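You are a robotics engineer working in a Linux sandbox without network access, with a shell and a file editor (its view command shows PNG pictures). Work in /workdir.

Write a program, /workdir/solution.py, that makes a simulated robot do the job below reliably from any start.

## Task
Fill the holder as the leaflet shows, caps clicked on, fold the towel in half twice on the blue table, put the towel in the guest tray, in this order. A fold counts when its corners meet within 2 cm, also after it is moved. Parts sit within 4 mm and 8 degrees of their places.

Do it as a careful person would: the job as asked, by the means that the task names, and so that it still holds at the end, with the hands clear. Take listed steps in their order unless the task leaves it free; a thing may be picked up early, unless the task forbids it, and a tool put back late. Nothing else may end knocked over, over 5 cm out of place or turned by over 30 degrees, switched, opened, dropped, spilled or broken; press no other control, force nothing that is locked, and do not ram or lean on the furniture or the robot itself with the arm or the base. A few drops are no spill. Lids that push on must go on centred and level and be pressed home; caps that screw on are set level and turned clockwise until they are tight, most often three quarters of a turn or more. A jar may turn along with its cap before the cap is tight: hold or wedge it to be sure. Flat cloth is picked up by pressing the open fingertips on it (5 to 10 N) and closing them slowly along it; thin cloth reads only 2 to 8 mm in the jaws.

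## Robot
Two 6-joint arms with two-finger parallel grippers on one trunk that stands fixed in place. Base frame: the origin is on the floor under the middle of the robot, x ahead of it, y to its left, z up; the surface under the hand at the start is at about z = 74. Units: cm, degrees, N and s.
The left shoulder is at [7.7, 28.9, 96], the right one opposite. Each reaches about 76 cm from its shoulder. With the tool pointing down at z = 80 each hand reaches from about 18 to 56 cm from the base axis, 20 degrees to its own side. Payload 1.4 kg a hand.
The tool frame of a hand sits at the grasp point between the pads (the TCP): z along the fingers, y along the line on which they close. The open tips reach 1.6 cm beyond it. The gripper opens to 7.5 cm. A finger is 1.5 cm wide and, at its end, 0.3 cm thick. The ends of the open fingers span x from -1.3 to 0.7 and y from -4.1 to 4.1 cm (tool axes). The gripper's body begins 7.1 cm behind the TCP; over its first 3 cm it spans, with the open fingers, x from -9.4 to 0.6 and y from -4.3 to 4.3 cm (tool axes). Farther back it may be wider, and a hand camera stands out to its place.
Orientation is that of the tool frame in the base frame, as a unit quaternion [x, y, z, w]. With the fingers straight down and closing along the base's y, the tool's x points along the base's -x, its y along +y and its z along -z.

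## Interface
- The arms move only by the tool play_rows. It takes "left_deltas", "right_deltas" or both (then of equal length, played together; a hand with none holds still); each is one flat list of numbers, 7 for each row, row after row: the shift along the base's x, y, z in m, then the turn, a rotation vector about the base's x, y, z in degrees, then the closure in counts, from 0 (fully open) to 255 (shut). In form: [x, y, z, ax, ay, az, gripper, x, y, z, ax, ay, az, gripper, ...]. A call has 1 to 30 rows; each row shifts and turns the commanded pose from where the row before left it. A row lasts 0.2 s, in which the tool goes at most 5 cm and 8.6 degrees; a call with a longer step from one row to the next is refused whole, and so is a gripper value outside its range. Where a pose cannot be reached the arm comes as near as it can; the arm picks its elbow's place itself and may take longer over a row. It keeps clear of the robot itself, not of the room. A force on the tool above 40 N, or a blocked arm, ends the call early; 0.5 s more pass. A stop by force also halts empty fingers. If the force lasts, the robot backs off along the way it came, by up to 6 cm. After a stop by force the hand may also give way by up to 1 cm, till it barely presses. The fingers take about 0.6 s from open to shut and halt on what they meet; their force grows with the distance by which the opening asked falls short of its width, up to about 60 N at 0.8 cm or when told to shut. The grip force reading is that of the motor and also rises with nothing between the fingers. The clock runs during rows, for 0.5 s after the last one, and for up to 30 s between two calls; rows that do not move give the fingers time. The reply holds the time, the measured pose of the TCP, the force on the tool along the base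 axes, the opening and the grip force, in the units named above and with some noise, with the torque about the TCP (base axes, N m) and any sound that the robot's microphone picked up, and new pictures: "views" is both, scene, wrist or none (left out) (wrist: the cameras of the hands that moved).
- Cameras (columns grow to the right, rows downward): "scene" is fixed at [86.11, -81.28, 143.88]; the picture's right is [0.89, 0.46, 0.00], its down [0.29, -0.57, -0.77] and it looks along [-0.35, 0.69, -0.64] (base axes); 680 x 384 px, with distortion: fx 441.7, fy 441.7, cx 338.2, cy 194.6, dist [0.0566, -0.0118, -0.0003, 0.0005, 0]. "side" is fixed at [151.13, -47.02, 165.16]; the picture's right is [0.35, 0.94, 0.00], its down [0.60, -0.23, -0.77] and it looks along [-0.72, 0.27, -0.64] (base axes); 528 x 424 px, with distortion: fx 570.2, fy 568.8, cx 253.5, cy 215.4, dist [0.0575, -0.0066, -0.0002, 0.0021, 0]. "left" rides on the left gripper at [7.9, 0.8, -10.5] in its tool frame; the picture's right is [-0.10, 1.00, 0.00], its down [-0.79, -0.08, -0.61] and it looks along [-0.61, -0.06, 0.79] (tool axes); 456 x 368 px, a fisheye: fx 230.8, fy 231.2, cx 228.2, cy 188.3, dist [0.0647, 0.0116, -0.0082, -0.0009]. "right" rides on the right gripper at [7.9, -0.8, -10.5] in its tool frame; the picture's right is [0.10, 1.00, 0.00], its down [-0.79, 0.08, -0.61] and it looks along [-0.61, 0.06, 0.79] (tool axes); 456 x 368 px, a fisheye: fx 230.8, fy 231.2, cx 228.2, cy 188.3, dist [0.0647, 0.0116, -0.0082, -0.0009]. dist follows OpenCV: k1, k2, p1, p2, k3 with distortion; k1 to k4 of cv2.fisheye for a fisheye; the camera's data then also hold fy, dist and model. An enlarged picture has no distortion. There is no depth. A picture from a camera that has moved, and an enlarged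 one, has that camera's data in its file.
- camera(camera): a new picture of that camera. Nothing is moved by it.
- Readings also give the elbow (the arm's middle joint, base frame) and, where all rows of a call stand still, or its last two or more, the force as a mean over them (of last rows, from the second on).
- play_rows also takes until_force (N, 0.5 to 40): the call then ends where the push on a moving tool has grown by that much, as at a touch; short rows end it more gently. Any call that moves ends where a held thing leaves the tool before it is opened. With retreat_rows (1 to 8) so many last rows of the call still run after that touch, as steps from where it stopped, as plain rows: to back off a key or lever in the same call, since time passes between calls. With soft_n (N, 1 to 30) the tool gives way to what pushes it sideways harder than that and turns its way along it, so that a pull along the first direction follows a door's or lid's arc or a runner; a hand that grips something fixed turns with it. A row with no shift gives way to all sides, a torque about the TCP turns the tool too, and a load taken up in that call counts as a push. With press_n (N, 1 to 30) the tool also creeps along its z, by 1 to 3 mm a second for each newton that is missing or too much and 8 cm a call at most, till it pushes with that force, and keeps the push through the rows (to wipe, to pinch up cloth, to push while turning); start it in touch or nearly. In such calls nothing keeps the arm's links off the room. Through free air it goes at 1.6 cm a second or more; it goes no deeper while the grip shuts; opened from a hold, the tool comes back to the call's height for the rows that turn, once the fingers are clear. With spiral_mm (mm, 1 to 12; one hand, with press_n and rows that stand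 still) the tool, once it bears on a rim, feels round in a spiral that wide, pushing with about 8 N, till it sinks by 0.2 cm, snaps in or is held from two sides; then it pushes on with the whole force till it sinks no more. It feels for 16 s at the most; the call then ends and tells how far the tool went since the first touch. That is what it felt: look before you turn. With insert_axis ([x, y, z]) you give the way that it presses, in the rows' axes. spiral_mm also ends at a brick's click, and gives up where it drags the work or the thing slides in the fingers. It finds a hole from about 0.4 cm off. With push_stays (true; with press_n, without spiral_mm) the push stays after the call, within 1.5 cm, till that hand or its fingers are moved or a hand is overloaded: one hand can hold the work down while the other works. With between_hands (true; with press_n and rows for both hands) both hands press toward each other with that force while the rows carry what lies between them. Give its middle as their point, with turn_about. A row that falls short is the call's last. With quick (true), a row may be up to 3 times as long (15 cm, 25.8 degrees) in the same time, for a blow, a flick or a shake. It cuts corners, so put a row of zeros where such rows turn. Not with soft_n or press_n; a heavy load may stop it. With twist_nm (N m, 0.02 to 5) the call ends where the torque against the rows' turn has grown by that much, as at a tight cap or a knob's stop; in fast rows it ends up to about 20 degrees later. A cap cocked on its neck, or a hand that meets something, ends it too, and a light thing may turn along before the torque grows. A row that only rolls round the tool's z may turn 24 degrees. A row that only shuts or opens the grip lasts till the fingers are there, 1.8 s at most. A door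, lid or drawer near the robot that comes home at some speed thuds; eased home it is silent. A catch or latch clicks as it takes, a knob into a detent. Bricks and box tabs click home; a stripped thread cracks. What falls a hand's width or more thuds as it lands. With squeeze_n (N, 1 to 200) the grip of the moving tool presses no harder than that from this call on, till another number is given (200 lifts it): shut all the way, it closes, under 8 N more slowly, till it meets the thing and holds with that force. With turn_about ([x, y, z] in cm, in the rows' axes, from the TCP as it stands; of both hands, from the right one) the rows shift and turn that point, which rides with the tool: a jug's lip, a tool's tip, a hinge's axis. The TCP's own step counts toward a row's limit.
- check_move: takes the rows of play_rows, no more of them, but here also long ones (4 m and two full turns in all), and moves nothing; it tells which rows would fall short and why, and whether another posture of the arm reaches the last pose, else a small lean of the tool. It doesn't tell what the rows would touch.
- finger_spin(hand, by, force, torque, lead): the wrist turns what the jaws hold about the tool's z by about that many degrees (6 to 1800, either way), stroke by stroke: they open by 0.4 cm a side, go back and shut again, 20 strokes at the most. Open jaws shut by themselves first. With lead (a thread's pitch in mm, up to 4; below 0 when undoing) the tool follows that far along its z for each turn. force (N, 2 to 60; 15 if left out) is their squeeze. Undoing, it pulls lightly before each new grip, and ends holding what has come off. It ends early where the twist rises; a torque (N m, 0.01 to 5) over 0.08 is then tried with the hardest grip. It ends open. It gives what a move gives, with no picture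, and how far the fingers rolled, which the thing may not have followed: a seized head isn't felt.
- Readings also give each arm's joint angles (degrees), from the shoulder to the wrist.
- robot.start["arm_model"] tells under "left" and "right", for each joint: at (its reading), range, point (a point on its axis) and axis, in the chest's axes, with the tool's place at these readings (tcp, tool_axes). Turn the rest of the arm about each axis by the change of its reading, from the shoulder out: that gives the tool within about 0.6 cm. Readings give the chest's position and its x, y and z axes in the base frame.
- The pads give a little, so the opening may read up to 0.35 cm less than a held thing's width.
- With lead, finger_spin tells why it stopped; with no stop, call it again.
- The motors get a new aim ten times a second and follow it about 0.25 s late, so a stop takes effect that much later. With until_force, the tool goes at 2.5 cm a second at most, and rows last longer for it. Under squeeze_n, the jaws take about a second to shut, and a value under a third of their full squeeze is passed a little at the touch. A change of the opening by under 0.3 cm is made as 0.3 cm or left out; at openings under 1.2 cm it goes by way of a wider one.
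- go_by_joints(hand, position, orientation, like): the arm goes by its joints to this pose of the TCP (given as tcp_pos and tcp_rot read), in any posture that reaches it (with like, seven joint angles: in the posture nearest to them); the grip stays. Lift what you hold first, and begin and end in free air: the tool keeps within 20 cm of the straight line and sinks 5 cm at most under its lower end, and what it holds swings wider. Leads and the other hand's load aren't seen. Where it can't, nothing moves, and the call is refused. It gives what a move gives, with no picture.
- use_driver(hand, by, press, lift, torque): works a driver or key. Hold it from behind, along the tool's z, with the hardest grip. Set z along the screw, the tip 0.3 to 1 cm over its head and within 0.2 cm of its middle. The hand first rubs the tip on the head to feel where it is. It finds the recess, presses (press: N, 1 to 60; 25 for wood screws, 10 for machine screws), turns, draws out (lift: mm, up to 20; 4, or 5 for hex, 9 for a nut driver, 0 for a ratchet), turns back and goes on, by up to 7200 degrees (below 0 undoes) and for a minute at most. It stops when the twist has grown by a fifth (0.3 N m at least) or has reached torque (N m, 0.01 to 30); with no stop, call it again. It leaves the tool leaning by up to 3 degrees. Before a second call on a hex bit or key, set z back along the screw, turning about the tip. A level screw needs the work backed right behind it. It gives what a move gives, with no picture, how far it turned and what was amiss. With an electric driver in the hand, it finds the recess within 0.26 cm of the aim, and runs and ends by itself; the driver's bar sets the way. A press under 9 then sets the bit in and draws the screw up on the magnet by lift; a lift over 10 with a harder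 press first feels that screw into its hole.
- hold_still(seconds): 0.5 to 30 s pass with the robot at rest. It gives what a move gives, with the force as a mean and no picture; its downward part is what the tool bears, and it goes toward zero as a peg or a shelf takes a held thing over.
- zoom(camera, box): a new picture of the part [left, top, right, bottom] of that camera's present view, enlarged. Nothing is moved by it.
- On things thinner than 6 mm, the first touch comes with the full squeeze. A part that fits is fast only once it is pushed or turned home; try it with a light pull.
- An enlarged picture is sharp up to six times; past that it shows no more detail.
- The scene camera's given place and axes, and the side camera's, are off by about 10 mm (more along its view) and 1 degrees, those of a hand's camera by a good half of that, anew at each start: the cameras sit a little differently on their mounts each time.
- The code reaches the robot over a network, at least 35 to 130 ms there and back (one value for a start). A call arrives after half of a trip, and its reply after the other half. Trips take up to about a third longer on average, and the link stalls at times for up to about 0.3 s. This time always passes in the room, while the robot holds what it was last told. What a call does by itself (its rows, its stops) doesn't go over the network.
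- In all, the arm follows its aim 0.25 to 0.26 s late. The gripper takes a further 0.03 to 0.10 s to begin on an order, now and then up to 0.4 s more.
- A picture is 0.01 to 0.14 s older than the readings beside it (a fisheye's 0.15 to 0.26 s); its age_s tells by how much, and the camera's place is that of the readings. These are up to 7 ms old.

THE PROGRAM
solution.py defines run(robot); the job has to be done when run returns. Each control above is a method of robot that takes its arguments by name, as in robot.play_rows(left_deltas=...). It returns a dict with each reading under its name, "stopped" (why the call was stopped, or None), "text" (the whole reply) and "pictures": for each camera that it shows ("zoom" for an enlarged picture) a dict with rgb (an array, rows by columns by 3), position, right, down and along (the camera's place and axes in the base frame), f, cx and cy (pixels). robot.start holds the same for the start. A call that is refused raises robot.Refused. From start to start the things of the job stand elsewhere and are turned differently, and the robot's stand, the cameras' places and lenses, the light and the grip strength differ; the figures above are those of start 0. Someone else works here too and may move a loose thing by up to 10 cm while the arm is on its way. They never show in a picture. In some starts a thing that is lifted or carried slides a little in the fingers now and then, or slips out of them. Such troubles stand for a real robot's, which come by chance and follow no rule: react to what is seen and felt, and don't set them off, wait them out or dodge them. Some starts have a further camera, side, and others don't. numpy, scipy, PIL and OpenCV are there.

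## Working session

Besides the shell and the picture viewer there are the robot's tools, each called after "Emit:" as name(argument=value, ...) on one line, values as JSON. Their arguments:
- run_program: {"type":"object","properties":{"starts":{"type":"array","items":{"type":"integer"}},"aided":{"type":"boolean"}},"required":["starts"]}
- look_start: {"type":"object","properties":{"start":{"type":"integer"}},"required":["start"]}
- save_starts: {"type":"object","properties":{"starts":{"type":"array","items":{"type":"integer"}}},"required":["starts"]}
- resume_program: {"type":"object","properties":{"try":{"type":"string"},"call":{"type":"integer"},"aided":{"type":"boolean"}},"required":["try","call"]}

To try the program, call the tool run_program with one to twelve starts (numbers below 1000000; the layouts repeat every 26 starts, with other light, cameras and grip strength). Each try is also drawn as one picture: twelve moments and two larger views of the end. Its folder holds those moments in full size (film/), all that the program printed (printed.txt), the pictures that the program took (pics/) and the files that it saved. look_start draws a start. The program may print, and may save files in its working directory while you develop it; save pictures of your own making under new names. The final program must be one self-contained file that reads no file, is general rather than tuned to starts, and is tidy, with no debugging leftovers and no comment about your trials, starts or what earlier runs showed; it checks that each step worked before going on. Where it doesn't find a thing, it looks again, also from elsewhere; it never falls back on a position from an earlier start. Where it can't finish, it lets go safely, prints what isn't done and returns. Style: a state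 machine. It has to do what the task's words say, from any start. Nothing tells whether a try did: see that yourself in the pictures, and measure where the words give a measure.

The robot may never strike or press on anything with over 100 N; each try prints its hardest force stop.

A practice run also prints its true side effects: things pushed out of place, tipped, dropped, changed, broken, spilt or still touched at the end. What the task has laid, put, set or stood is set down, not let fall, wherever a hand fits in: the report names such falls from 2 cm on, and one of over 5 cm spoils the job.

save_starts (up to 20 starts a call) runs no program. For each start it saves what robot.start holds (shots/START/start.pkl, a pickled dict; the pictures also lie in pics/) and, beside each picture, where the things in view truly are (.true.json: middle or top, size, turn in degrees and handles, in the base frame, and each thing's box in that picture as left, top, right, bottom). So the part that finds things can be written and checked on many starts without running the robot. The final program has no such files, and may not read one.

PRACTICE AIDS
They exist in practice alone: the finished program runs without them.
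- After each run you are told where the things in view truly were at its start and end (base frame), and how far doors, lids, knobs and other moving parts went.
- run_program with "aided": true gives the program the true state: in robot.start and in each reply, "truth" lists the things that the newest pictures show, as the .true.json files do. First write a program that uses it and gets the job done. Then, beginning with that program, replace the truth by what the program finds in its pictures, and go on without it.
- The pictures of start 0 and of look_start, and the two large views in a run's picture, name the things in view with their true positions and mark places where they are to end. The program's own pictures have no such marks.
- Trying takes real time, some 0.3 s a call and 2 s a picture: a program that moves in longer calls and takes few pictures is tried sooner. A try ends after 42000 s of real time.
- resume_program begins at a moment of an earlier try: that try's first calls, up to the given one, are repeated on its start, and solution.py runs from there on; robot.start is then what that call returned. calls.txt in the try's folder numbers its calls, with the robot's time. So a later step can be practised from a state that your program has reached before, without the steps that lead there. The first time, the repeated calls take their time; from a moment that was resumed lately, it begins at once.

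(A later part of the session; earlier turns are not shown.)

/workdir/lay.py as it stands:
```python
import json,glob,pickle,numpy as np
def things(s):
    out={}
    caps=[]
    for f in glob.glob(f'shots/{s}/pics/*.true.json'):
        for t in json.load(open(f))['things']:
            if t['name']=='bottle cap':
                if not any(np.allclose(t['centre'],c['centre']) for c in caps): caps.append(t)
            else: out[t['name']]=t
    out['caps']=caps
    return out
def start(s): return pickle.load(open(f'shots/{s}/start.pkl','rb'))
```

```bash
cd /workdir && cat src/e_arm.py src/g_towel.py src/h_job.py
```

```text
# ---------------------------------------------------------------------------------------------
# Arms: shapes, routes and moves in true (calibrated) poses
# ---------------------------------------------------------------------------------------------

FULL_OPENING = 7.5
CEILING = TABLE_Z + 8.8
ROW_UNITS = np.array([100, 100, 100, 1, 1, 1])
# Degrees by which each joint's command must turn to take up the play that friction leaves.
PLAY = np.array([0.35, 0.7, 0.7, 0.7, 0.6, 0.6])


def hand_balls(opening, side):
    """Balls (x, y, z, radius in tool axes) that fill the fingers, the gripper's body and the camera."""
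    balls = [(8.6, 0.75 * side, -12, 1.6)] + [(x, 0, -12.2, 0.8) for x in (0, 2, 4, 6)]
    balls += [(-4.4, 0, z, 3.0) for z in (-11, -14, -17)]
    balls += [(x, y, -7.9, 1.4) for x in (-8.4, -5.8, -3.2, -0.7) for y in (-2.8, 0, 2.8)]
    for z, back in ((1.3, -0.5), (0.4, -1.4), (-0.7, -2.3), (-2, -3.2), (-3.6, -4.6), (-5.4, -8.6)):
        radius = max(0.3, 0.17 + 0.13 * (1.6 - z))
        for x in np.linspace(0.65 - radius, back + radius, int((0.65 - back) / 1.6) + 2):
            balls += [(x, sign * (opening / 2 + radius), z, radius) for sign in (-1, 1)]
    return np.array(balls, float)


def eased(count):
    """Shares of a way for so many rows, gentle at both ends."""
    share = np.arange(count + 1) / count
    return share + 0.6 * share * (1 - share) * (2 * share - 1)


class Link:
    """The connection to the robot, with its newest readings."""

    def __init__(self, robot):
        self.robot = robot
        self.readings = dict(robot.start)
        self.snaps = 0

    def call(self, control, **arguments):
        try:
            reply = getattr(self.robot, control)(**arguments)
        except self.robot.Refused as refusal:
            raise Trouble(f'{control} was refused: {refusal}') from refusal
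        self.readings.update(reply)
        self.snaps += 'snap' in str(reply.get('heard'))
        return reply

    def play(self, rows, **options):
        """Plays rows for one arm or both; gives the reply of the last call."""
        count = max(len(part) for part in rows.values())
        for start in range(0, count, 30):
            deltas = {f'{arm.hand}_deltas': [float(value) for value in np.ravel(part[start:start + 30])]
                      for arm, part in rows.items()}
            reply = self.call('play_rows', **deltas, **options)
            for arm, part in rows.items():
                arm.follow(np.array(part[start:start + 30], float), reply['stopped'] or '', 'press_n' in options)
            if reply['stopped']:
                break
        return reply


class Arm:
    def __init__(self, hand, link, scene):
        self.hand, self.link, self.scene = hand, link, scene
        self.calibration = scene.calibration
        self.linkage = self.calibration.linkages[hand]
        self.closure = 0.0
        self.drift = np.eye(4)
        self.command, self.lag, self.sense = self.read_pose, np.zeros(6), np.ones(6)
        self.load = self.grasp = self.other = None

    def reading(self, name):
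        return self.link.readings[f'{self.hand}_{name}']

    @property
    def angles(self):
        return self.linkage.angles(self.reading('joint angles'))

    @property
    def gap(self):
        return self.reading('finger_gap')

    @property
    def read_pose(self):
        pose = shift(self.reading('tcp_pos'))
        pose[:3, :3] = Rotation.from_quat(self.reading('tcp_rot')).as_matrix()
        return pose

    @property
    def pose(self):
        """Where the tool truly is."""
        error = self.calibration.true_links(self.hand, self.angles)[6] @ inverse(self.linkage.tool(self.angles))
        return self.drift @ error @ self.read_pose

    def follow(self, rows, stopped, pressed):
        """Keeps track of the commanded pose and closure through rows that have been played."""
        way = [self.command]
        for row in rows:
            way += [stepped(way[-1], row[:6] * ROW_UNITS * share) for share in (0.25, 0.5, 0.75, 1)]
        self.command, self.closure = way[-1], rows[-1, 6]
        if "row's line" in stopped:
            self.command = min(way, key=lambda pose: norm(place(pose) - place(self.read_pose)))
        elif stopped or pressed:
            self.command = self.read_pose

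    def catch_up(self):
        """In free air the tool rests near its command; where it does not, the command was misjudged."""
        step = difference(self.command, self.read_pose)
        astray = norm(step[:3]) > 0.9 or norm(step[3:]) > 3
        if astray:
            self.command = self.read_pose
        return astray

    def heading_to(self, point):
        return azimuth(point - self.linkage.base)

    def reach(self, poses):
        """Joint readings for true poses, and the slack that they leave."""
        return self.calibration.angles_for(self.hand, inverse(self.drift) @ poses)

    def balls(self, angles, opening, loaded=True, as_read=False):
        """Centres and radii of balls that fill the forearm, the hand and its load."""
        links = self.linkage.links(angles) if as_read else self.drift @ self.calibration.true_links(self.hand, angles)
        parts = [(2, np.array([[x, 0, 5, 3.8] for x in (0, 8, 16, 24)], float)),
                 (3, np.array([[0, 0, 0, 4], [5, 0, -7.4, 3.2]])), (6, hand_balls(opening, self.linkage.side))]
        if loaded and self.load is not None:
            heights = (0.85,) if self.load.kind == CAP else (1.2, 3.5, 5.8)
            parts.append((6, np.c_[carry(self.grasp, np.outer(heights, UP)), np.full(len(heights), 1.7)]))
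        centres = np.concatenate([carry(links[..., link, :, :], balls[:, :3]) for link, balls in parts], -2)
        return centres, np.concatenate([balls[:, 3] for _, balls in parts])

    def body_room(self, angles, opening, guard=0.9):
        """Clearance from the robot's body, truly and as the robot's own guard reckons it."""
        centres, radii = self.balls(angles, opening)
        guarded = body_gap(self.balls(angles, opening, as_read=True)[0]) - guard
        return (np.minimum(body_gap(centres), guarded) - radii).min(-1)

    def room(self, angles):
        """Clearance in transit: above all loose things, and away from the leaflet and the robot."""
        centres, radii = self.balls(angles, self.gap)
        theirs, their_radii = self.other.balls(self.other.angles, self.other.gap)
        theirs, their_radii = theirs[their_radii > 1.3], their_radii[their_radii > 1.3]
        gap = np.minimum(centres[..., 2] - CEILING, self.scene.gap(centres, self.scene.things) - 1)
        gap = np.minimum(gap, (norm(centres[..., None, :] - theirs) - their_radii).min(-1) - 2)
        return np.minimum((gap - radii).min(-1), self.body_room(angles, self.gap))

    def route(self, goal):
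        """Joint waypoints from here to the goal angles that keep clear of everything."""
        start, shares = self.angles, np.linspace(0, 1, 13)[:, None]
        needed = min(0.8, *(self.room(np.array([start, goal])) - 0.4))
        if self.room(start + (goal - start) * shares).min() >= needed:
            return [start, goal]
        middle = self.calibration.true_links(self.hand, (start + goal) / 2)[6]
        heading, vias = self.heading_to(place(middle)), []
        for out, up, tilt in grid([0, -8, 8, -16, 16], [0, 4, 8, 14, 20], [0, 15, 35]):
            via, slack = self.reach(stepped(middle, np.r_[level(heading) * out + UP * up, level(heading - 90) * tilt]))
            if slack > 1:
                vias.append(via)
        for via in sorted(vias, key=lambda via: norm(via - start) + norm(via - goal)):
            if self.room(np.r_[start + (via - start) * shares, via + (goal - via) * shares]).min() >= needed:
                return [start, via, goal]
        raise Trouble(f'the {self.hand} arm has no free route')

    def rows(self, read_poses, opening=None):
        """Rows that lead through these poses (as read); the fingers go to the opening on the way."""
        steps = difference(read_poses[:-1], read_poses[1:]) / ROW_UNITS
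        closure = self.closure if opening is None else 255 * (1 - opening / FULL_OPENING)
        return np.c_[steps, np.full(len(steps), closure)]

    @staticmethod
    def row_count(read_poses, speed):
        """How many rows a finely sampled way needs at this speed (cm a row)."""
        steps = difference(read_poses[:-1], read_poses[1:])
        longest = np.maximum(norm(steps[:, :3]) / min(speed, 4.6), norm(steps[:, 3:]) / 8).max()
        return int(np.ceil(1.32 * longest * len(steps) + 1e-6))

    def play(self, rows, **options):
        """Plays rows; a stop that was not asked for is trouble."""
        reply = self.link.play({self: rows}, **options)
        stopped = reply['stopped'] or ''
        if stopped and ('left the tool' in stopped or 'until_force' not in options):
            raise Trouble(f'the {self.hand} arm stopped: {stopped}')
        return reply

    def travel(self, goal, opening=None):
        """Goes through free air to a pose above the loose things."""
        self.drift = np.eye(4)
        angles, slack = self.reach(goal)
        if slack < -1:
            raise Trouble(f'the {self.hand} arm cannot reach that pose')
        self.lag = np.zeros(6)
        self.catch_up()
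        self.pass_through(np.array(self.route(angles)), opening)
        if self.catch_up():
            self.line(goal)

    def pass_through(self, waypoints, opening):
        way = np.r_[0, np.cumsum(norm(np.diff(waypoints, axis=0)) + 1e-6)]
        ahead = difference(self.linkage.tool(waypoints[0]), self.command)

        def poses(shares):
            angles = np.stack([np.interp(shares * way[-1], way, joint) for joint in waypoints.T], -1)
            return np.array([stepped(pose, ahead * (1 - share)) for pose, share in zip(self.linkage.tool(angles), shares)])

        self.play(self.rows(poses(eased(self.row_count(poses(np.linspace(0, 1, 41)), 4.6))), opening))

    def aim_for(self, goal):
        """The joint angles to command for a true pose, given the lag that friction was seen to leave."""
        angles, slack = self.reach(goal)
        if np.min(slack) < -4:
            raise Trouble(f'the {self.hand} arm cannot reach that pose')
        return angles + self.lag

    def leg(self, start, end, speed):
        return between(start, end, eased(self.row_count(np.array([start, end]), speed)))[1:]

    def line_rows(self, goal, speed=2.5, opening=None):
        poses = self.leg(self.command, self.linkage.tool(self.aim_for(goal)), speed)
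        return self.rows(np.concatenate([[self.command], poses]), opening)

    def line(self, goal, speed=2.5, opening=None, **options):
        return self.play(self.line_rows(goal, speed, opening), **options)

    def pass_by(self, goals):
        """Goes through true poses that lie close together, one to a row."""
        return self.play(self.rows(np.concatenate([[self.command], self.linkage.tool(self.aim_for(np.array(goals)))])))

    def approach(self, goal, speed=2.0):
        """Comes down to a pose with each joint turning its usual way at the end, so that its lag repeats."""
        now, angles = self.linkage.solve(self.command)[0], self.aim_for(goal)
        if not self.lag.any():
            self.sense = np.sign(angles - self.aim_for(raised(goal, 1.0)))
            self.sense[[0, 4, 5]] = 1, -1, 1
        via, end = self.linkage.tool(np.array([angles - self.sense * np.maximum(self.sense * (angles - now), PLAY), angles]))
        self.play(self.rows(np.concatenate([[self.command], self.leg(self.command, via, 2), [via], self.leg(via, end, speed)])))
        if norm(self.miss(goal)) > 1.6:
            raise Trouble(f'something holds the {self.hand} arm back')
        self.lag = angles - self.reach(self.pose)[0]

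    def miss(self, goal):
        return place(self.pose) - place(goal)

    def push(self, start, point, forces):
        """From the command `start`, at which it just touches, the tool bears down on a point with these forces."""
        angles = self.linkage.solve(start)[0]
        strain = self.linkage.strain(angles, carry(start @ inverse(self.pose), point), -UP)
        count = self.row_count(self.linkage.tool(angles + np.outer(np.linspace(*forces, 5), strain)), 1.2)
        poses = self.linkage.tool(angles + np.outer(np.linspace(*forces, count + 1), strain))
        return self.play(self.rows(np.concatenate([[self.command], poses[1:]])))

    def grip(self, opening, rows=1, **options):
        closures = np.linspace(self.closure, 255 * (1 - opening / FULL_OPENING), rows + 1)[1:]
        return self.play(np.c_[np.zeros((rows, 6)), closures], **options)

    def lifted(self, pose, opening, loaded=True):
        """The pose straight above this one at which hand and load are over the loose things."""
        balls = hand_balls(opening, self.linkage.side)
        lowest = (carry(pose, balls[:, :3])[..., 2] - balls[:, 3]).min(-1)
        if loaded and self.load is not None:
            lowest = np.minimum(lowest, place(pose @ self.grasp)[..., 2] - 0.5)
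        return raised(pose, np.maximum(CEILING + 1.0 - lowest, 0))

    def rise(self):
        """Straight up out of the work, as far as needed and as far as the arm can."""
        pose = self.pose
        way = between(pose, self.lifted(pose, self.gap), np.linspace(0, 1, 11))
        way = way[:max(1, np.argmin(np.r_[self.reach(way)[1] > -2, False]))]
        if norm(place(way[-1]) - place(pose)) > 0.5:
            self.line(way[-1])

    def park(self):
        side = self.linkage.side
        home = tool_pose([20, 50 * side, 100], 55 * side, 15)
        if norm(place(self.pose) - place(home)) > 4:
            self.rise()
            self.travel(home)

    def look(self):
        """Takes a picture with the hand's camera and lets the scene take it in."""
        picture = self.link.call('camera', camera=self.hand)['pictures'][self.hand]
        return self.take_in(picture)

    def take_in(self, picture):
        calibration = self.calibration
        view = self.scene.view(self.hand, picture, self.angles)
        self.drift = np.eye(4)
        if self.gap > FULL_OPENING - 0.05:
            calibration.add_fingertips(view, self.read_pose)
        covers = [] if self.load is None else hulls_of(view, shape_of(self.load.kind), self.pose @ self.grasp)
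        view.seen = self.scene.observe(view, covers)
        calibration.aim(view)
        drift = twist(calibration.values[calibration.blocks[self.hand][calibration.DRIFT]])
        self.drift = view.pose @ drift @ inverse(view.pose)
        return view


# ---------------------------------------------------------------------------------------------
# The towel: seeing it, pinching it and leading it
# ---------------------------------------------------------------------------------------------

LONG, SHORT = 34.0, 26.0
DIAGONAL = np.hypot(LONG, SHORT)
CLOTH_Z = TABLE_Z + 0.35
NIP = np.array([0.2, 0.0, 1.6])
CELL = 0.25


def disc(radius):
    return cv2.getStructuringElement(cv2.MORPH_ELLIPSE, (2 * round(radius / CELL) + 1,) * 2)


class Footprint:
    """The towel from above, as the part of a plane that all pictures show covered by it."""

    def __init__(self, scene, views, around, z=CLOTH_Z, reach=40):
        axis = np.arange(-reach, reach, CELL)
        self.cells = grid(axis + around[0], axis + around[1], [z]).reshape(len(axis), len(axis), 3)
        labels = np.array([view.label_at(self.cells) for view in views])
        self.seen = (labels < DARK).any(0)
        bare = (labels == TABLE).any(0)
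        yellow = ((labels == YELLOW).sum(0) > 0.4 * (labels < DARK).sum(0)) & ~bare
        yellow = cv2.morphologyEx(yellow.astype(np.uint8), cv2.MORPH_OPEN, disc(0.25))
        cloth = cv2.morphologyEx(yellow, cv2.MORPH_CLOSE, disc(2.0)) & ~bare
        count, parts, stats, _ = cv2.connectedComponentsWithStats(cloth)
        self.mask = ndimage.binary_fill_holes(parts == (1 + stats[1:, 4].argmax() if count > 1 else -1))
        self.points = self.cells[self.mask]
        self.area = len(self.points) * CELL ** 2


def nip_pose(point, heading, tilt):
    """The tool's pose with the fingertips at this point."""
    return tool_pose(point, heading, tilt) @ shift(-NIP)


def nip_of(pose):
    return place(pose @ shift(NIP))


def postures(arm, points, heading, tilt, leeway=60):
    """For each point, the free stance (heading, tilt) nearest to the wanted one, and what it costs."""
    options = grid(np.linspace(-leeway, leeway, 9), np.arange(-30, 85, 7.5))
    stance = options + np.multiply.outer(heading + 0 * points[:, 0], (1, 0))[:, None]
    poses = nip_pose(np.repeat(points[:, None], len(options), 1), stance[..., 0], stance[..., 1])
    slack = arm.reach(poses)[1]
    cost = (abs(options[:, 0]) / 30 + abs(options[:, 1] - np.reshape(tilt, (-1, 1))) / 30 + 8 / np.clip(slack, 0.5, 16))
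    cost[slack < 1.5] = np.inf
    balls = hand_balls(0, arm.linkage.side)
    balls = balls[balls[:, 2] < -3][::2]
    centres = carry(poses[slack >= 1.5], balls[:, :3])
    room = np.minimum(np.minimum(arm.scene.gap(centres), body_gap(centres) - 1.5), centres[..., 2] - TABLE_Z - 0.5)
    room = (room - balls[:, 3]).min(-1)
    cost[slack >= 1.5] += np.where(room > 0.3, 1 / np.clip(room, 0.3, 3), np.inf)
    best = cost.argmin(1)
    return stance[np.arange(len(points)), best], cost.min(1)


def glide(paths, speed=3.0, **options):
    """Leads the fingertips of one hand or both through points, each with its stance, in step."""
    count = len(next(iter(paths.values())))
    ways = {}
    for arm, path in paths.items():
        keys = np.concatenate([[arm.command], arm.linkage.tool(arm.aim_for(nip_pose(path[:, :3], path[:, 3], path[:, 4])))])
        ways[arm] = keys @ shift(NIP)
    steps = np.array([difference(keys[:-1], keys[1:]) for keys in ways.values()])
    time = np.r_[0, np.cumsum(np.maximum(norm(steps[..., :3]) / speed, norm(steps[..., 3:]) / 7).max(0) + 1e-6)]
    moments = np.interp(eased(int(np.ceil(1.32 * time[-1]))) * time[-1], time, np.arange(count + 1))
    legs = np.minimum(moments.astype(int), count - 1)
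    rows = {arm: arm.rows(np.array([between(keys[leg], keys[leg + 1], [moment - leg])[0] for leg, moment in zip(legs, moments)])
                          @ shift(-NIP)) for arm, keys in ways.items()}
    reply = next(iter(paths)).link.play(rows, **options)
    if reply['stopped'] and 'until_force' not in options:
        raise Trouble(f'the hands stopped: {reply["stopped"]}')


def pinch(arm, point, stance, opening=3.5, press=6):
    """Presses the open fingertips on the cloth and closes them slowly. Tells whether they hold it."""
    pose = nip_pose(at_height(point, CLOTH_Z), *stance)
    arm.travel(arm.lifted(pose, opening), opening)
    arm.approach(raised(pose, 1.5))
    arm.line(raised(pose, -0.1), 0.7)
    arm.grip(opening, 3, press_n=press, insert_axis=[0, 0, -1], squeeze_n=200)
    for rows in (8, 2):
        arm.link.play({arm: np.c_[np.zeros((rows, 6)), np.linspace(arm.closure, 255, rows + 1)[1:]]},
                      **(dict(press_n=press, insert_axis=[0, 0, -1]) if rows > 2 else {}))
    return arm.gap > 0.1
# ---------------------------------------------------------------------------------------------
# The state machine
# ---------------------------------------------------------------------------------------------

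class Job:
    def __init__(self, robot):
        self.link, self.scene = Link(robot), Scene()
        self.arms = self.left, self.right = [Arm(hand, self.link, self.scene) for hand in HANDS]
        self.left.other, self.right.other = self.right, self.left
        self.way = self.missing = None
        self.troubles, self.searches = [], 0

    def survey(self):
        scene, pictures = self.scene, self.link.readings['pictures']
        views = []
        for camera in ('side', 'scene'):
            if camera in pictures:
                views.append(scene.view(camera, pictures[camera]))
                scene.observe(views[-1])
        views += [arm.take_in(pictures[arm.hand]) for arm in self.arms]
        scene.find_fixtures(views)
        for arm in (self.right, self.left):
            arm.other.park()
            feet = np.array([scene.foot(thing) for thing in scene.things if thing.support > 0.45])
            holder = place(scene.holder)
            targets = [feet.mean(0), holder, (feet.mean(0) + holder) / 2] * 2
            if arm is self.right:
                targets = [holder, carry(scene.holder, [20, -12, 0]), (feet.mean(0) + holder) / 2] * 2
            views += [view for view in (look_at(arm, target) for target in targets) if view]
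        scene.find_fixtures(views)
        return 'choose'

    def target(self, kind):
        """Where a thing of this kind goes next, and the bottle that a cap would go on."""
        if kind != CAP:
            return self.scene.hole(kind), None
        bottle = next(bottle for bottle in map(self.scene.seated, BOTTLES[3::-1]) if not bottle.capped)
        return self.scene.foot(bottle) + CAP_SEAT * UP, bottle

    def choose(self):
        """Bottles first, then caps; the far end of the holder before the near one."""
        scene = self.scene
        wanted = [kind for kind in BOTTLES[::-1] if not scene.seated(kind)]
        if not wanted and all(scene.seated(kind).capped for kind in BOTTLES[:4]):
            return None
        self.missing = next((kind for kind in wanted or [CAP] if not scene.loose(kind)), None)
        if self.missing is not None:
            return 'search'
        ways = [plan_carry(self.arms, thing, *self.target(kind)) for kind in wanted or [CAP] for thing in scene.loose(kind)]
        ways = [way for way in ways if way]
        if not ways:
            raise Trouble('there is no way to grip the things that are left')
        self.way = min(ways, key=lambda way: way.cost - 3 * way.thing.kind + 4 * way.thing.failures)
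        return 'pick'

    def search(self):
        self.searches += 1
        target = self.scene.place_to_search(self.missing)
        if target is None or self.searches > 40:
            return None
        for arm in sorted(self.arms, key=lambda arm: abs(norm(target[:2] - arm.linkage.base[:2]) - 25)):
            if len(viewpoints(arm, target)[0]):
                arm.other.park()
                arm.rise()
                if look_at(arm, target, novelty=0.3):
                    break
        return 'choose'

    def pick(self):
        self.way.thing.failures += 1
        pick_up(self.way)
        return 'put'

    def put(self):
        if not self.way.final:
            set_down(self.way)
        elif self.way.thing.kind == CAP:
            press_cap(self.way, self.target(CAP)[1])
        else:
            seat_bottle(self.way)
        return 'choose'

    def recover(self):
        """After trouble: find out what the hands still hold, get clear of the work and look."""
        for arm in self.arms:
            if arm.load and arm.gap < width_of(arm.load.kind) - 0.9:
                self.scene.lose(arm.load, load_foot(arm))
                arm.load = None
            if arm.load and self.way.snapped:
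                self.target(CAP)[1].capped = True
                let_go(arm)
            arm.rise()
            if arm.load:
                return 'replan'
        return 'choose'

    def replan(self):
        """The hand still holds its load: it tries once more, then sets the thing down to grip it anew."""
        way, arm = self.way, self.way.arm
        check_load(arm)
        target, bottle = self.target(arm.load.kind)
        held = {(arm, way.slant): (0, way.pick)}
        again = cheapest_carry(way.thing, held, target, grasp_options([arm], arm.load.kind, target, 1.0, [bottle]), True)
        if again is None or way.setbacks:
            again = relay([arm], way.thing, held) or relay([arm], way.thing, held, None, 90) or again
        if again is None:
            raise Trouble(f'there is no place for the {NAMES[arm.load.kind]}')
        self.way, again.setbacks = again, way.setbacks + 1
        return 'put'

    STATES = ('survey', 'choose', 'search', 'pick', 'put', 'recover', 'replan')

    def work(self, state):
        while state:
            try:
                state = getattr(self, state)()
            except Trouble as trouble:
                self.troubles.append(str(trouble))
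                state = 'recover' if len(self.troubles) < 9 else None
        print(self.troubles, [NAMES[t.kind] + '+' * t.capped for t in self.scene.things if t.seated])


def run(robot):
    Job(robot).work('survey')
```

```bash
cd /workdir && cat xh.py x1.py dev.py; cat lg; cat rp.py
```

```text
# experiment helpers
def TC(): return np.array(truth('towel')[0]['own_corners'])
def tell(tag):
    t=truth('towel')[0]; c=TC(); L('  #',tag,c.tolist(),'open',t['lies_open'],'top',t['top_z'],'d',[round(norm(c[i]-c[j]),1) for i,j in((0,1),(1,2),(2,3),(3,0),(0,2),(1,3))])
_N=[0]
def shot(job,tag,c=None,r=28,cams=('side',)):
    for cam in cams:
        if cam not in job.scene.calibration.shots: cam='scene'
        p=_FIX.setdefault(cam,None) or job.link.call('camera',camera=cam)['pictures'][cam]; _FIX[cam]=p
        v=View(p); cc=np.array(truth('towel')[0]['centre']) if c is None else np.array(c,float); px=v.project(cc); s=r*v.scale(cc)
        box=np.clip(np.r_[px-s,px+s],0,np.r_[v.size,v.size]); z=job.link.call('zoom',camera=cam,box=[int(b) for b in box])['pictures']['zoom']
        im=z['rgb'].copy(); vz=View(z)
        for j,uv in enumerate(vz.project(TC())): cv2.putText(im,str(j),tuple(int(x) for x in uv+[-4,4]),0,.5,(255,0,0),2)
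        cv2.imwrite('o%02d_%s_%s.png'%(_N[0],tag,cam[:2]),im[...,::-1])
    _N[0]+=1; tell(tag)
_FIX={}
def dump(o,f):
    _sys.modules[__name__]=m=_ty.ModuleType(__name__); m.__dict__.update(globals()); _pk.dump(o,open(f,'wb'))
def mark(job,name):
    L('==',name,'call',ncall(),'real %.0f'%(_tm.time()-_T0)); _snap(job,name)
def route(arm,pts,heading=None,tilt=15,leeway=60):
    pts=np.array(pts,float); h=arm.heading_to(pts) if heading is None else heading
    st,c=postures(arm,pts,h,tilt,leeway); L('    path',arm.hand,np.c_[pts,st,c].round(1).tolist())
    return np.c_[pts,st]
def survey_towel(job,tag,arms=None):
    c=at_height(truth('towel')[0]['centre'],TABLE_Z); views=[]
    for arm in arms or job.arms:
        arm.other.park(); arm.rise()
        v=look_at(arm,c,(30,35),0.0,2.0)
        if v: views.append(v)
    f=Footprint(job.scene,views,c); dump((job.scene,views,TC()),'fp_%s.pkl'%tag); tell(tag+' area %.0f'%f.area)
    cv2.imwrite('m_%s.png'%tag,(f.mask*255).astype(np.uint8)[::-1,::-1])
    return f
def lin(a,b,n=4): return np.linspace(np.array(a,float),np.array(b,float),n+1)[1:]
def hang_lay(job,arm,start,end):
    p=nip_of(arm.pose); top=at_height(start,TABLE_Z+45)
    glide({arm:route(arm,np.r_[lin(p,at_height(p,TABLE_Z+45),5),lin(at_height(p,TABLE_Z+45),top,2)])},4)
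    shot(job,'hang',top-20*UP)
    glide({arm:route(arm,lin(top,at_height(end,TABLE_Z+1.5),6))},3)
    arm.grip(3); arm.rise(); shot(job,'laid')
def inward(f,tip,d=2.8):
    tip=at_height(tip,CLOTH_Z); return tip+d*unit(f.points[norm(f.points-tip)<5].mean(0)-tip)
def both(job,centres,yaw,span,heading,tilt=15,speed=3,**k):
    centres=np.array(centres,float); h=np.multiply.outer(np.broadcast_to(span,len(centres))/2,level(yaw+90))
    glide({a:route(a,centres+s*h,heading,tilt) for a,s in zip(job.arms,(1,-1))},speed,**k)
def span(job): return norm(nip_of(job.left.pose)-nip_of(job.right.pose))
def opn(job,o=3,rows=2,arms=None):
    job.link.play({a:np.c_[np.zeros((rows,6)),np.linspace(a.closure,255*(1-o/7.5),rows+1)[1:]] for a in arms or job.arms})
def variant():
    v=open('/workdir/variants.txt').read().split('\n'); open('/workdir/variants.txt','w').write('\n'.join(v[1:])); L('variant',v[0]); return eval(v[0])
def lead(arm,poses,speed=3):
    keys=np.concatenate([[arm.command],arm.linkage.tool(arm.aim_for(np.array(poses)))])
    rows=np.concatenate([arm.rows(between(a,b,np.linspace(0,1,1+max(1,int(np.ceil(arm.row_count(np.array([a,b]),speed)/1.32)))))) for a,b in zip(keys[:-1],keys[1:])])
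    arm.play(rows)
def leaned(p,h,t,lean): return shift(p)@turn(2,h)@turn(0,lean)@nip_pose(np.zeros(3),0,t)
def scoop(arm,edge,way,lean,op,depth,press=0.15):
    """edge: point on the cloth's edge; way: azimuth of the slide; lower fingertip runs on the table"""
    best=None
    for s in (1,-1):
        R=tool_pose(np.zeros(3),way,lean,90*s); low=np.array([0,-np.sign(R[2,1])*(op/2+0.3),1.6])
        P=lambda p,R=R,low=low:shift(p)@R@shift(-low)
        sl=arm.reach(P(at_height(edge,74)))[1]
        if best is None or sl>best[0]: best=(sl,P,low,R)
    sl,P,low,R=best; L('slack',sl); d=level(way); e=at_height(edge,74)
    arm.travel(arm.lifted(P(e-2*d),op),op); arm.approach(P(e-2*d+1.0*UP)); arm.look()
    arm.line(P(e-1.5*d-press*UP),0.5); arm.line(P(e+depth*d-press*UP),0.6); arm.look()
    return P(e+depth*d),low
def main(robot):
    job,state=resumed(robot); sc=job.scene; Lf,Rt=job.arms
    kind,inset,op,k=variant()
    c=TC(); e=unit((c[3]-c[2])*(1,1,0)); n=np.cross(e,UP); h=azimuth(n)
    if kind=='p':
        Lf.park(); arm=Rt; m=c[1]
        p=(c[1]+c[2])/2+inset*e+4*n
        L('held',pinch(arm,p,(h,10),op,k))
    else:
        Rt.park(); arm=Lf; m=c[0]; Lf.rise()
        P,low=scoop(arm,c[3]+3*n,azimuth(-e),k,op,inset); shot(job,'in',m,14)
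        arm.line(P@shift([0,low[1]*0.7,0]),0.3,opening=op/2); arm.grip(0,3,squeeze_n=200)
    arm.look(); arm.line(shift([0,0,5])@arm.pose); arm.look(); shot(job,'up',m,14)
# ---- development instrumentation only ----
import pickle as _pk, time as _tm, sys as _sys, os as _os, traceback as _tb, types as _ty, glob as _gl
np.set_printoptions(precision=2,suppress=True,linewidth=200,legacy='1.25')
_LOG=open('log.txt','w'); _T0=_tm.time(); _TR={'all':[],'n0':0}; _CALLS=[]
def L(*a):
    print(*a,file=_LOG); _LOG.flush()
def ncall(): return _TR['n0']+len(_CALLS)
_call=Link.call
def _logged(self,control,**k):
    r=_call(self,control,**k); _CALLS.append((control,k,{a:({c:{x:y for x,y in d.items() if x!='rgb'} for c,d in b.items()} if a=='pictures' else b) for a,b in r.items()}))
    if r.get('truth'): _TR['all']=r['truth']
    n=ncall(); fn=[f.name for f in _tb.extract_stack()[-7:-1] if f.name not in('play','run','_logged','<module>','g','<genexpr>','<listcomp>','work','w_')][-3:]
    if control=='play_rows':
        o={a:b for a,b in k.items() if 'deltas' not in a}; hs=[h for h in HANDS if h+'_deltas' in k]
        extra=[l[:90] for l in r['text'].split('\n') if any(w in l for w in('heard','short'))]
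        L(n,'t%.0f'%r['time_s'],'>'.join(fn),len(k[hs[0]+'_deltas'])//7,o or '',*['%s %s F%s gap %s/%s'%(h[0],np.array(r[h+'_tcp_pos']),np.array(r[h+'_wrist_force']),r[h+'_finger_gap'],r[h+'_finger_force']) for h in hs],(r['stopped'] or '')[:75],*extra)
    else: L(n,control,*k.values(),'>'.join(fn))
    for c,p in (r.get('pictures') or {}).items():
        if p.get('rgb') is not None:
            _os.makedirs('my',exist_ok=True); cv2.imwrite('my/%03d_%s.png'%(n,c),p['rgb'][...,::-1])
    return r
Link.call=_logged
def truth(name): return [t for t in _TR['all'] if name in t['name']]
def near(p,d=3.5): return [(t['name'][-12:],t['centre'],t['tilt']) for t in _TR['all'] if 'centre' in t and norm(np.array(t['centre'])-p)<d and 'tilt' in t]
def after(owner,name,note):
    f=getattr(owner,name) if owner else globals()[name]
    def w_(*a,**k):
        r=f(*a,**k); L('     ',name,*note(r,*a)); return r
    if owner: setattr(owner,name,w_)
    else: globals()[name]=w_
after(Arm,'approach',lambda r,arm,goal,*a:(difference(goal,arm.pose),))
after(None,'check_load',lambda q,arm:(place(arm.grasp),'foot',place(arm.pose@arm.grasp),near(place(arm.pose))))
def _snap(job,state):
    _sys.modules[__name__]=m=_ty.ModuleType(__name__); m.__dict__.update(globals())
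    rb,job.link.robot=job.link.robot,None; pics=job.link.readings.pop('pictures',None)
    _os.makedirs('snap',exist_ok=True)
    try: _pk.dump((job,state,ncall()),open('snap/%03d.pkl'%ncall(),'wb'))
    except Exception as e: L('snap failed',repr(e))
    job.link.robot=rb
    if pics is not None: job.link.readings['pictures']=pics
class _Un(_pk.Unpickler):
    def find_class(self,m,n): return globals()[n] if n in globals() and 'numpy' not in m and m!='builtins' else super().find_class(m,n)
def resumed(robot):
    p=[l for l in open('/workdir/resume.txt').read().split() if l.split('/')[0].split('_')[1]==_os.getcwd().split('/')[-1].split('_')[1]][-1]
    job,state,n=_Un(open('/workdir/runs/'+p,'rb')).load(); _TR['n0']=n
    job.link.robot=robot; job.link.readings.update(robot.start); _TR['all']=robot.start.get('truth') or []
    for k,v in vars(Job(robot,)).items() if False else (): job.__dict__.setdefault(k,v)
    return job,state
def _note(job,name,r):
    w=getattr(job,'way',None)
    if name.startswith('choose') and r=='pick': L('   way',NAMES[w.thing.kind],w.arm.hand,'slant',w.slant,w.pick,w.put,'cost %.1f'%w.cost,'final',w.final,'at',job.scene.foot(w.thing),'to',w.target)
    if name in('survey','search'): L('   things',[(t.kind,job.scene.foot(t)[:2].round(1).tolist(),round(t.support,1)) for t in job.scene.things])
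def _wrap(name):
    f=getattr(Job,name)
    def g(self):
        L('==',name,'call',ncall(),'real %.0f'%(_tm.time()-_T0)); _snap(self,name)
        try: r=f(self)
        except Trouble as e: L('   TROUBLE',e); raise
        _note(self,name,r); return r
    setattr(Job,name,g)
for _n in getattr(Job,'STATES',('survey','choose_bottle','choose_cap','pick','put')): _wrap(_n)
def main(robot):
    job,state=resumed(robot) if robot.start.get('time_s',1)>0 else (Job(robot),'survey')
    job.work(state)
def run(robot):
    _pk.dump(dict(robot.start),open('start.pkl','wb'))
    try: main(robot)
    except Exception: L(_tb.format_exc()); print(_tb.format_exc().splitlines()[-1])
    finally: _pk.dump(_CALLS,open('calls.pkl','wb'))
for _k,_v in dict(votes=0,checks=0).items(): setattr(Thing,_k,_v)
#!/bin/bash
r=$(ls -d /workdir/runs/${1}_* | tail -1); [ -d /workdir/runs/$1 ] && r=/workdir/runs/$1
grep -v "approach\|park\|look\|path\|zoom\|travel\|camera\|rise\|^  File\|\^\^" $r/log.txt | sed "s/{'press_n': \([0-9]*\)[^}]*}/P\1/; s/_run_code>//; s/main>//" | cut -c1-${2:-200}
"""offline replay helpers"""
import pickle,glob,os,sys
import core
from core import *
import lay
np.set_printoptions(precision=2,suppress=True,linewidth=200,legacy='1.25')
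class Un(pickle.Unpickler):
    def find_class(self,m,n): return getattr(core,n) if hasattr(core,n) and 'numpy' not in m and m!='builtins' else super().find_class(m,n)
def snap(run,n): return Un(open(f'runs/{run}/snap/{n:03d}.pkl','rb')).load()[0]
def calls(run):
    C=pickle.load(open(f'runs/{run}/calls.pkl','rb'))
    n0=int(open(f'runs/{run}/log.txt').read().split('call ')[1].split()[0])
    return {n0+i+1:c for i,c in enumerate(C)}
def picture(run,C,n):
    (cam,p),=C[n][2]['pictures'].items(); p=dict(p); p['rgb']=cv2.imread(f'runs/{run}/my/{n:03d}_{cam}.png')[...,::-1].copy(); return cam,p
def start(run):
    f=f'runs/{run}/start.pkl'
    return pickle.load(open(f,'rb')) if os.path.exists(f) else lay.start(int(run.split('start')[1]))
class Fake:
    class Refused(Exception): pass
    def __init__(s,run): s.start=start(run)
def draw(view,pts,col=(255,0,0),img=None,z=2):
    if img is None: img=cv2.resize(np.clip(view.image,0,255).astype(np.uint8),None,fx=z,fy=z,interpolation=cv2.INTER_CUBIC)
    for p in view.project(np.reshape(pts,(-1,3))):
        if np.isfinite(p).all() and abs(p).max()<5000: cv2.circle(img,tuple(np.round((p+.5)*z-.5).astype(int).tolist()),1,col,-1)
    return img
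def show(imgs,cols=3,f='v/a.png'):
    h=max(i.shape[0] for i in imgs); w=max(i.shape[1] for i in imgs); rows=-(-len(imgs)//cols)
    M=np.zeros((rows*h,min(cols,len(imgs))*w,3),np.uint8)
    for k,i in enumerate(imgs): M[k//cols*h:k//cols*h+i.shape[0],k%cols*w:k%cols*w+i.shape[1]]=i
    cv2.imwrite(f,M[...,::-1])
```

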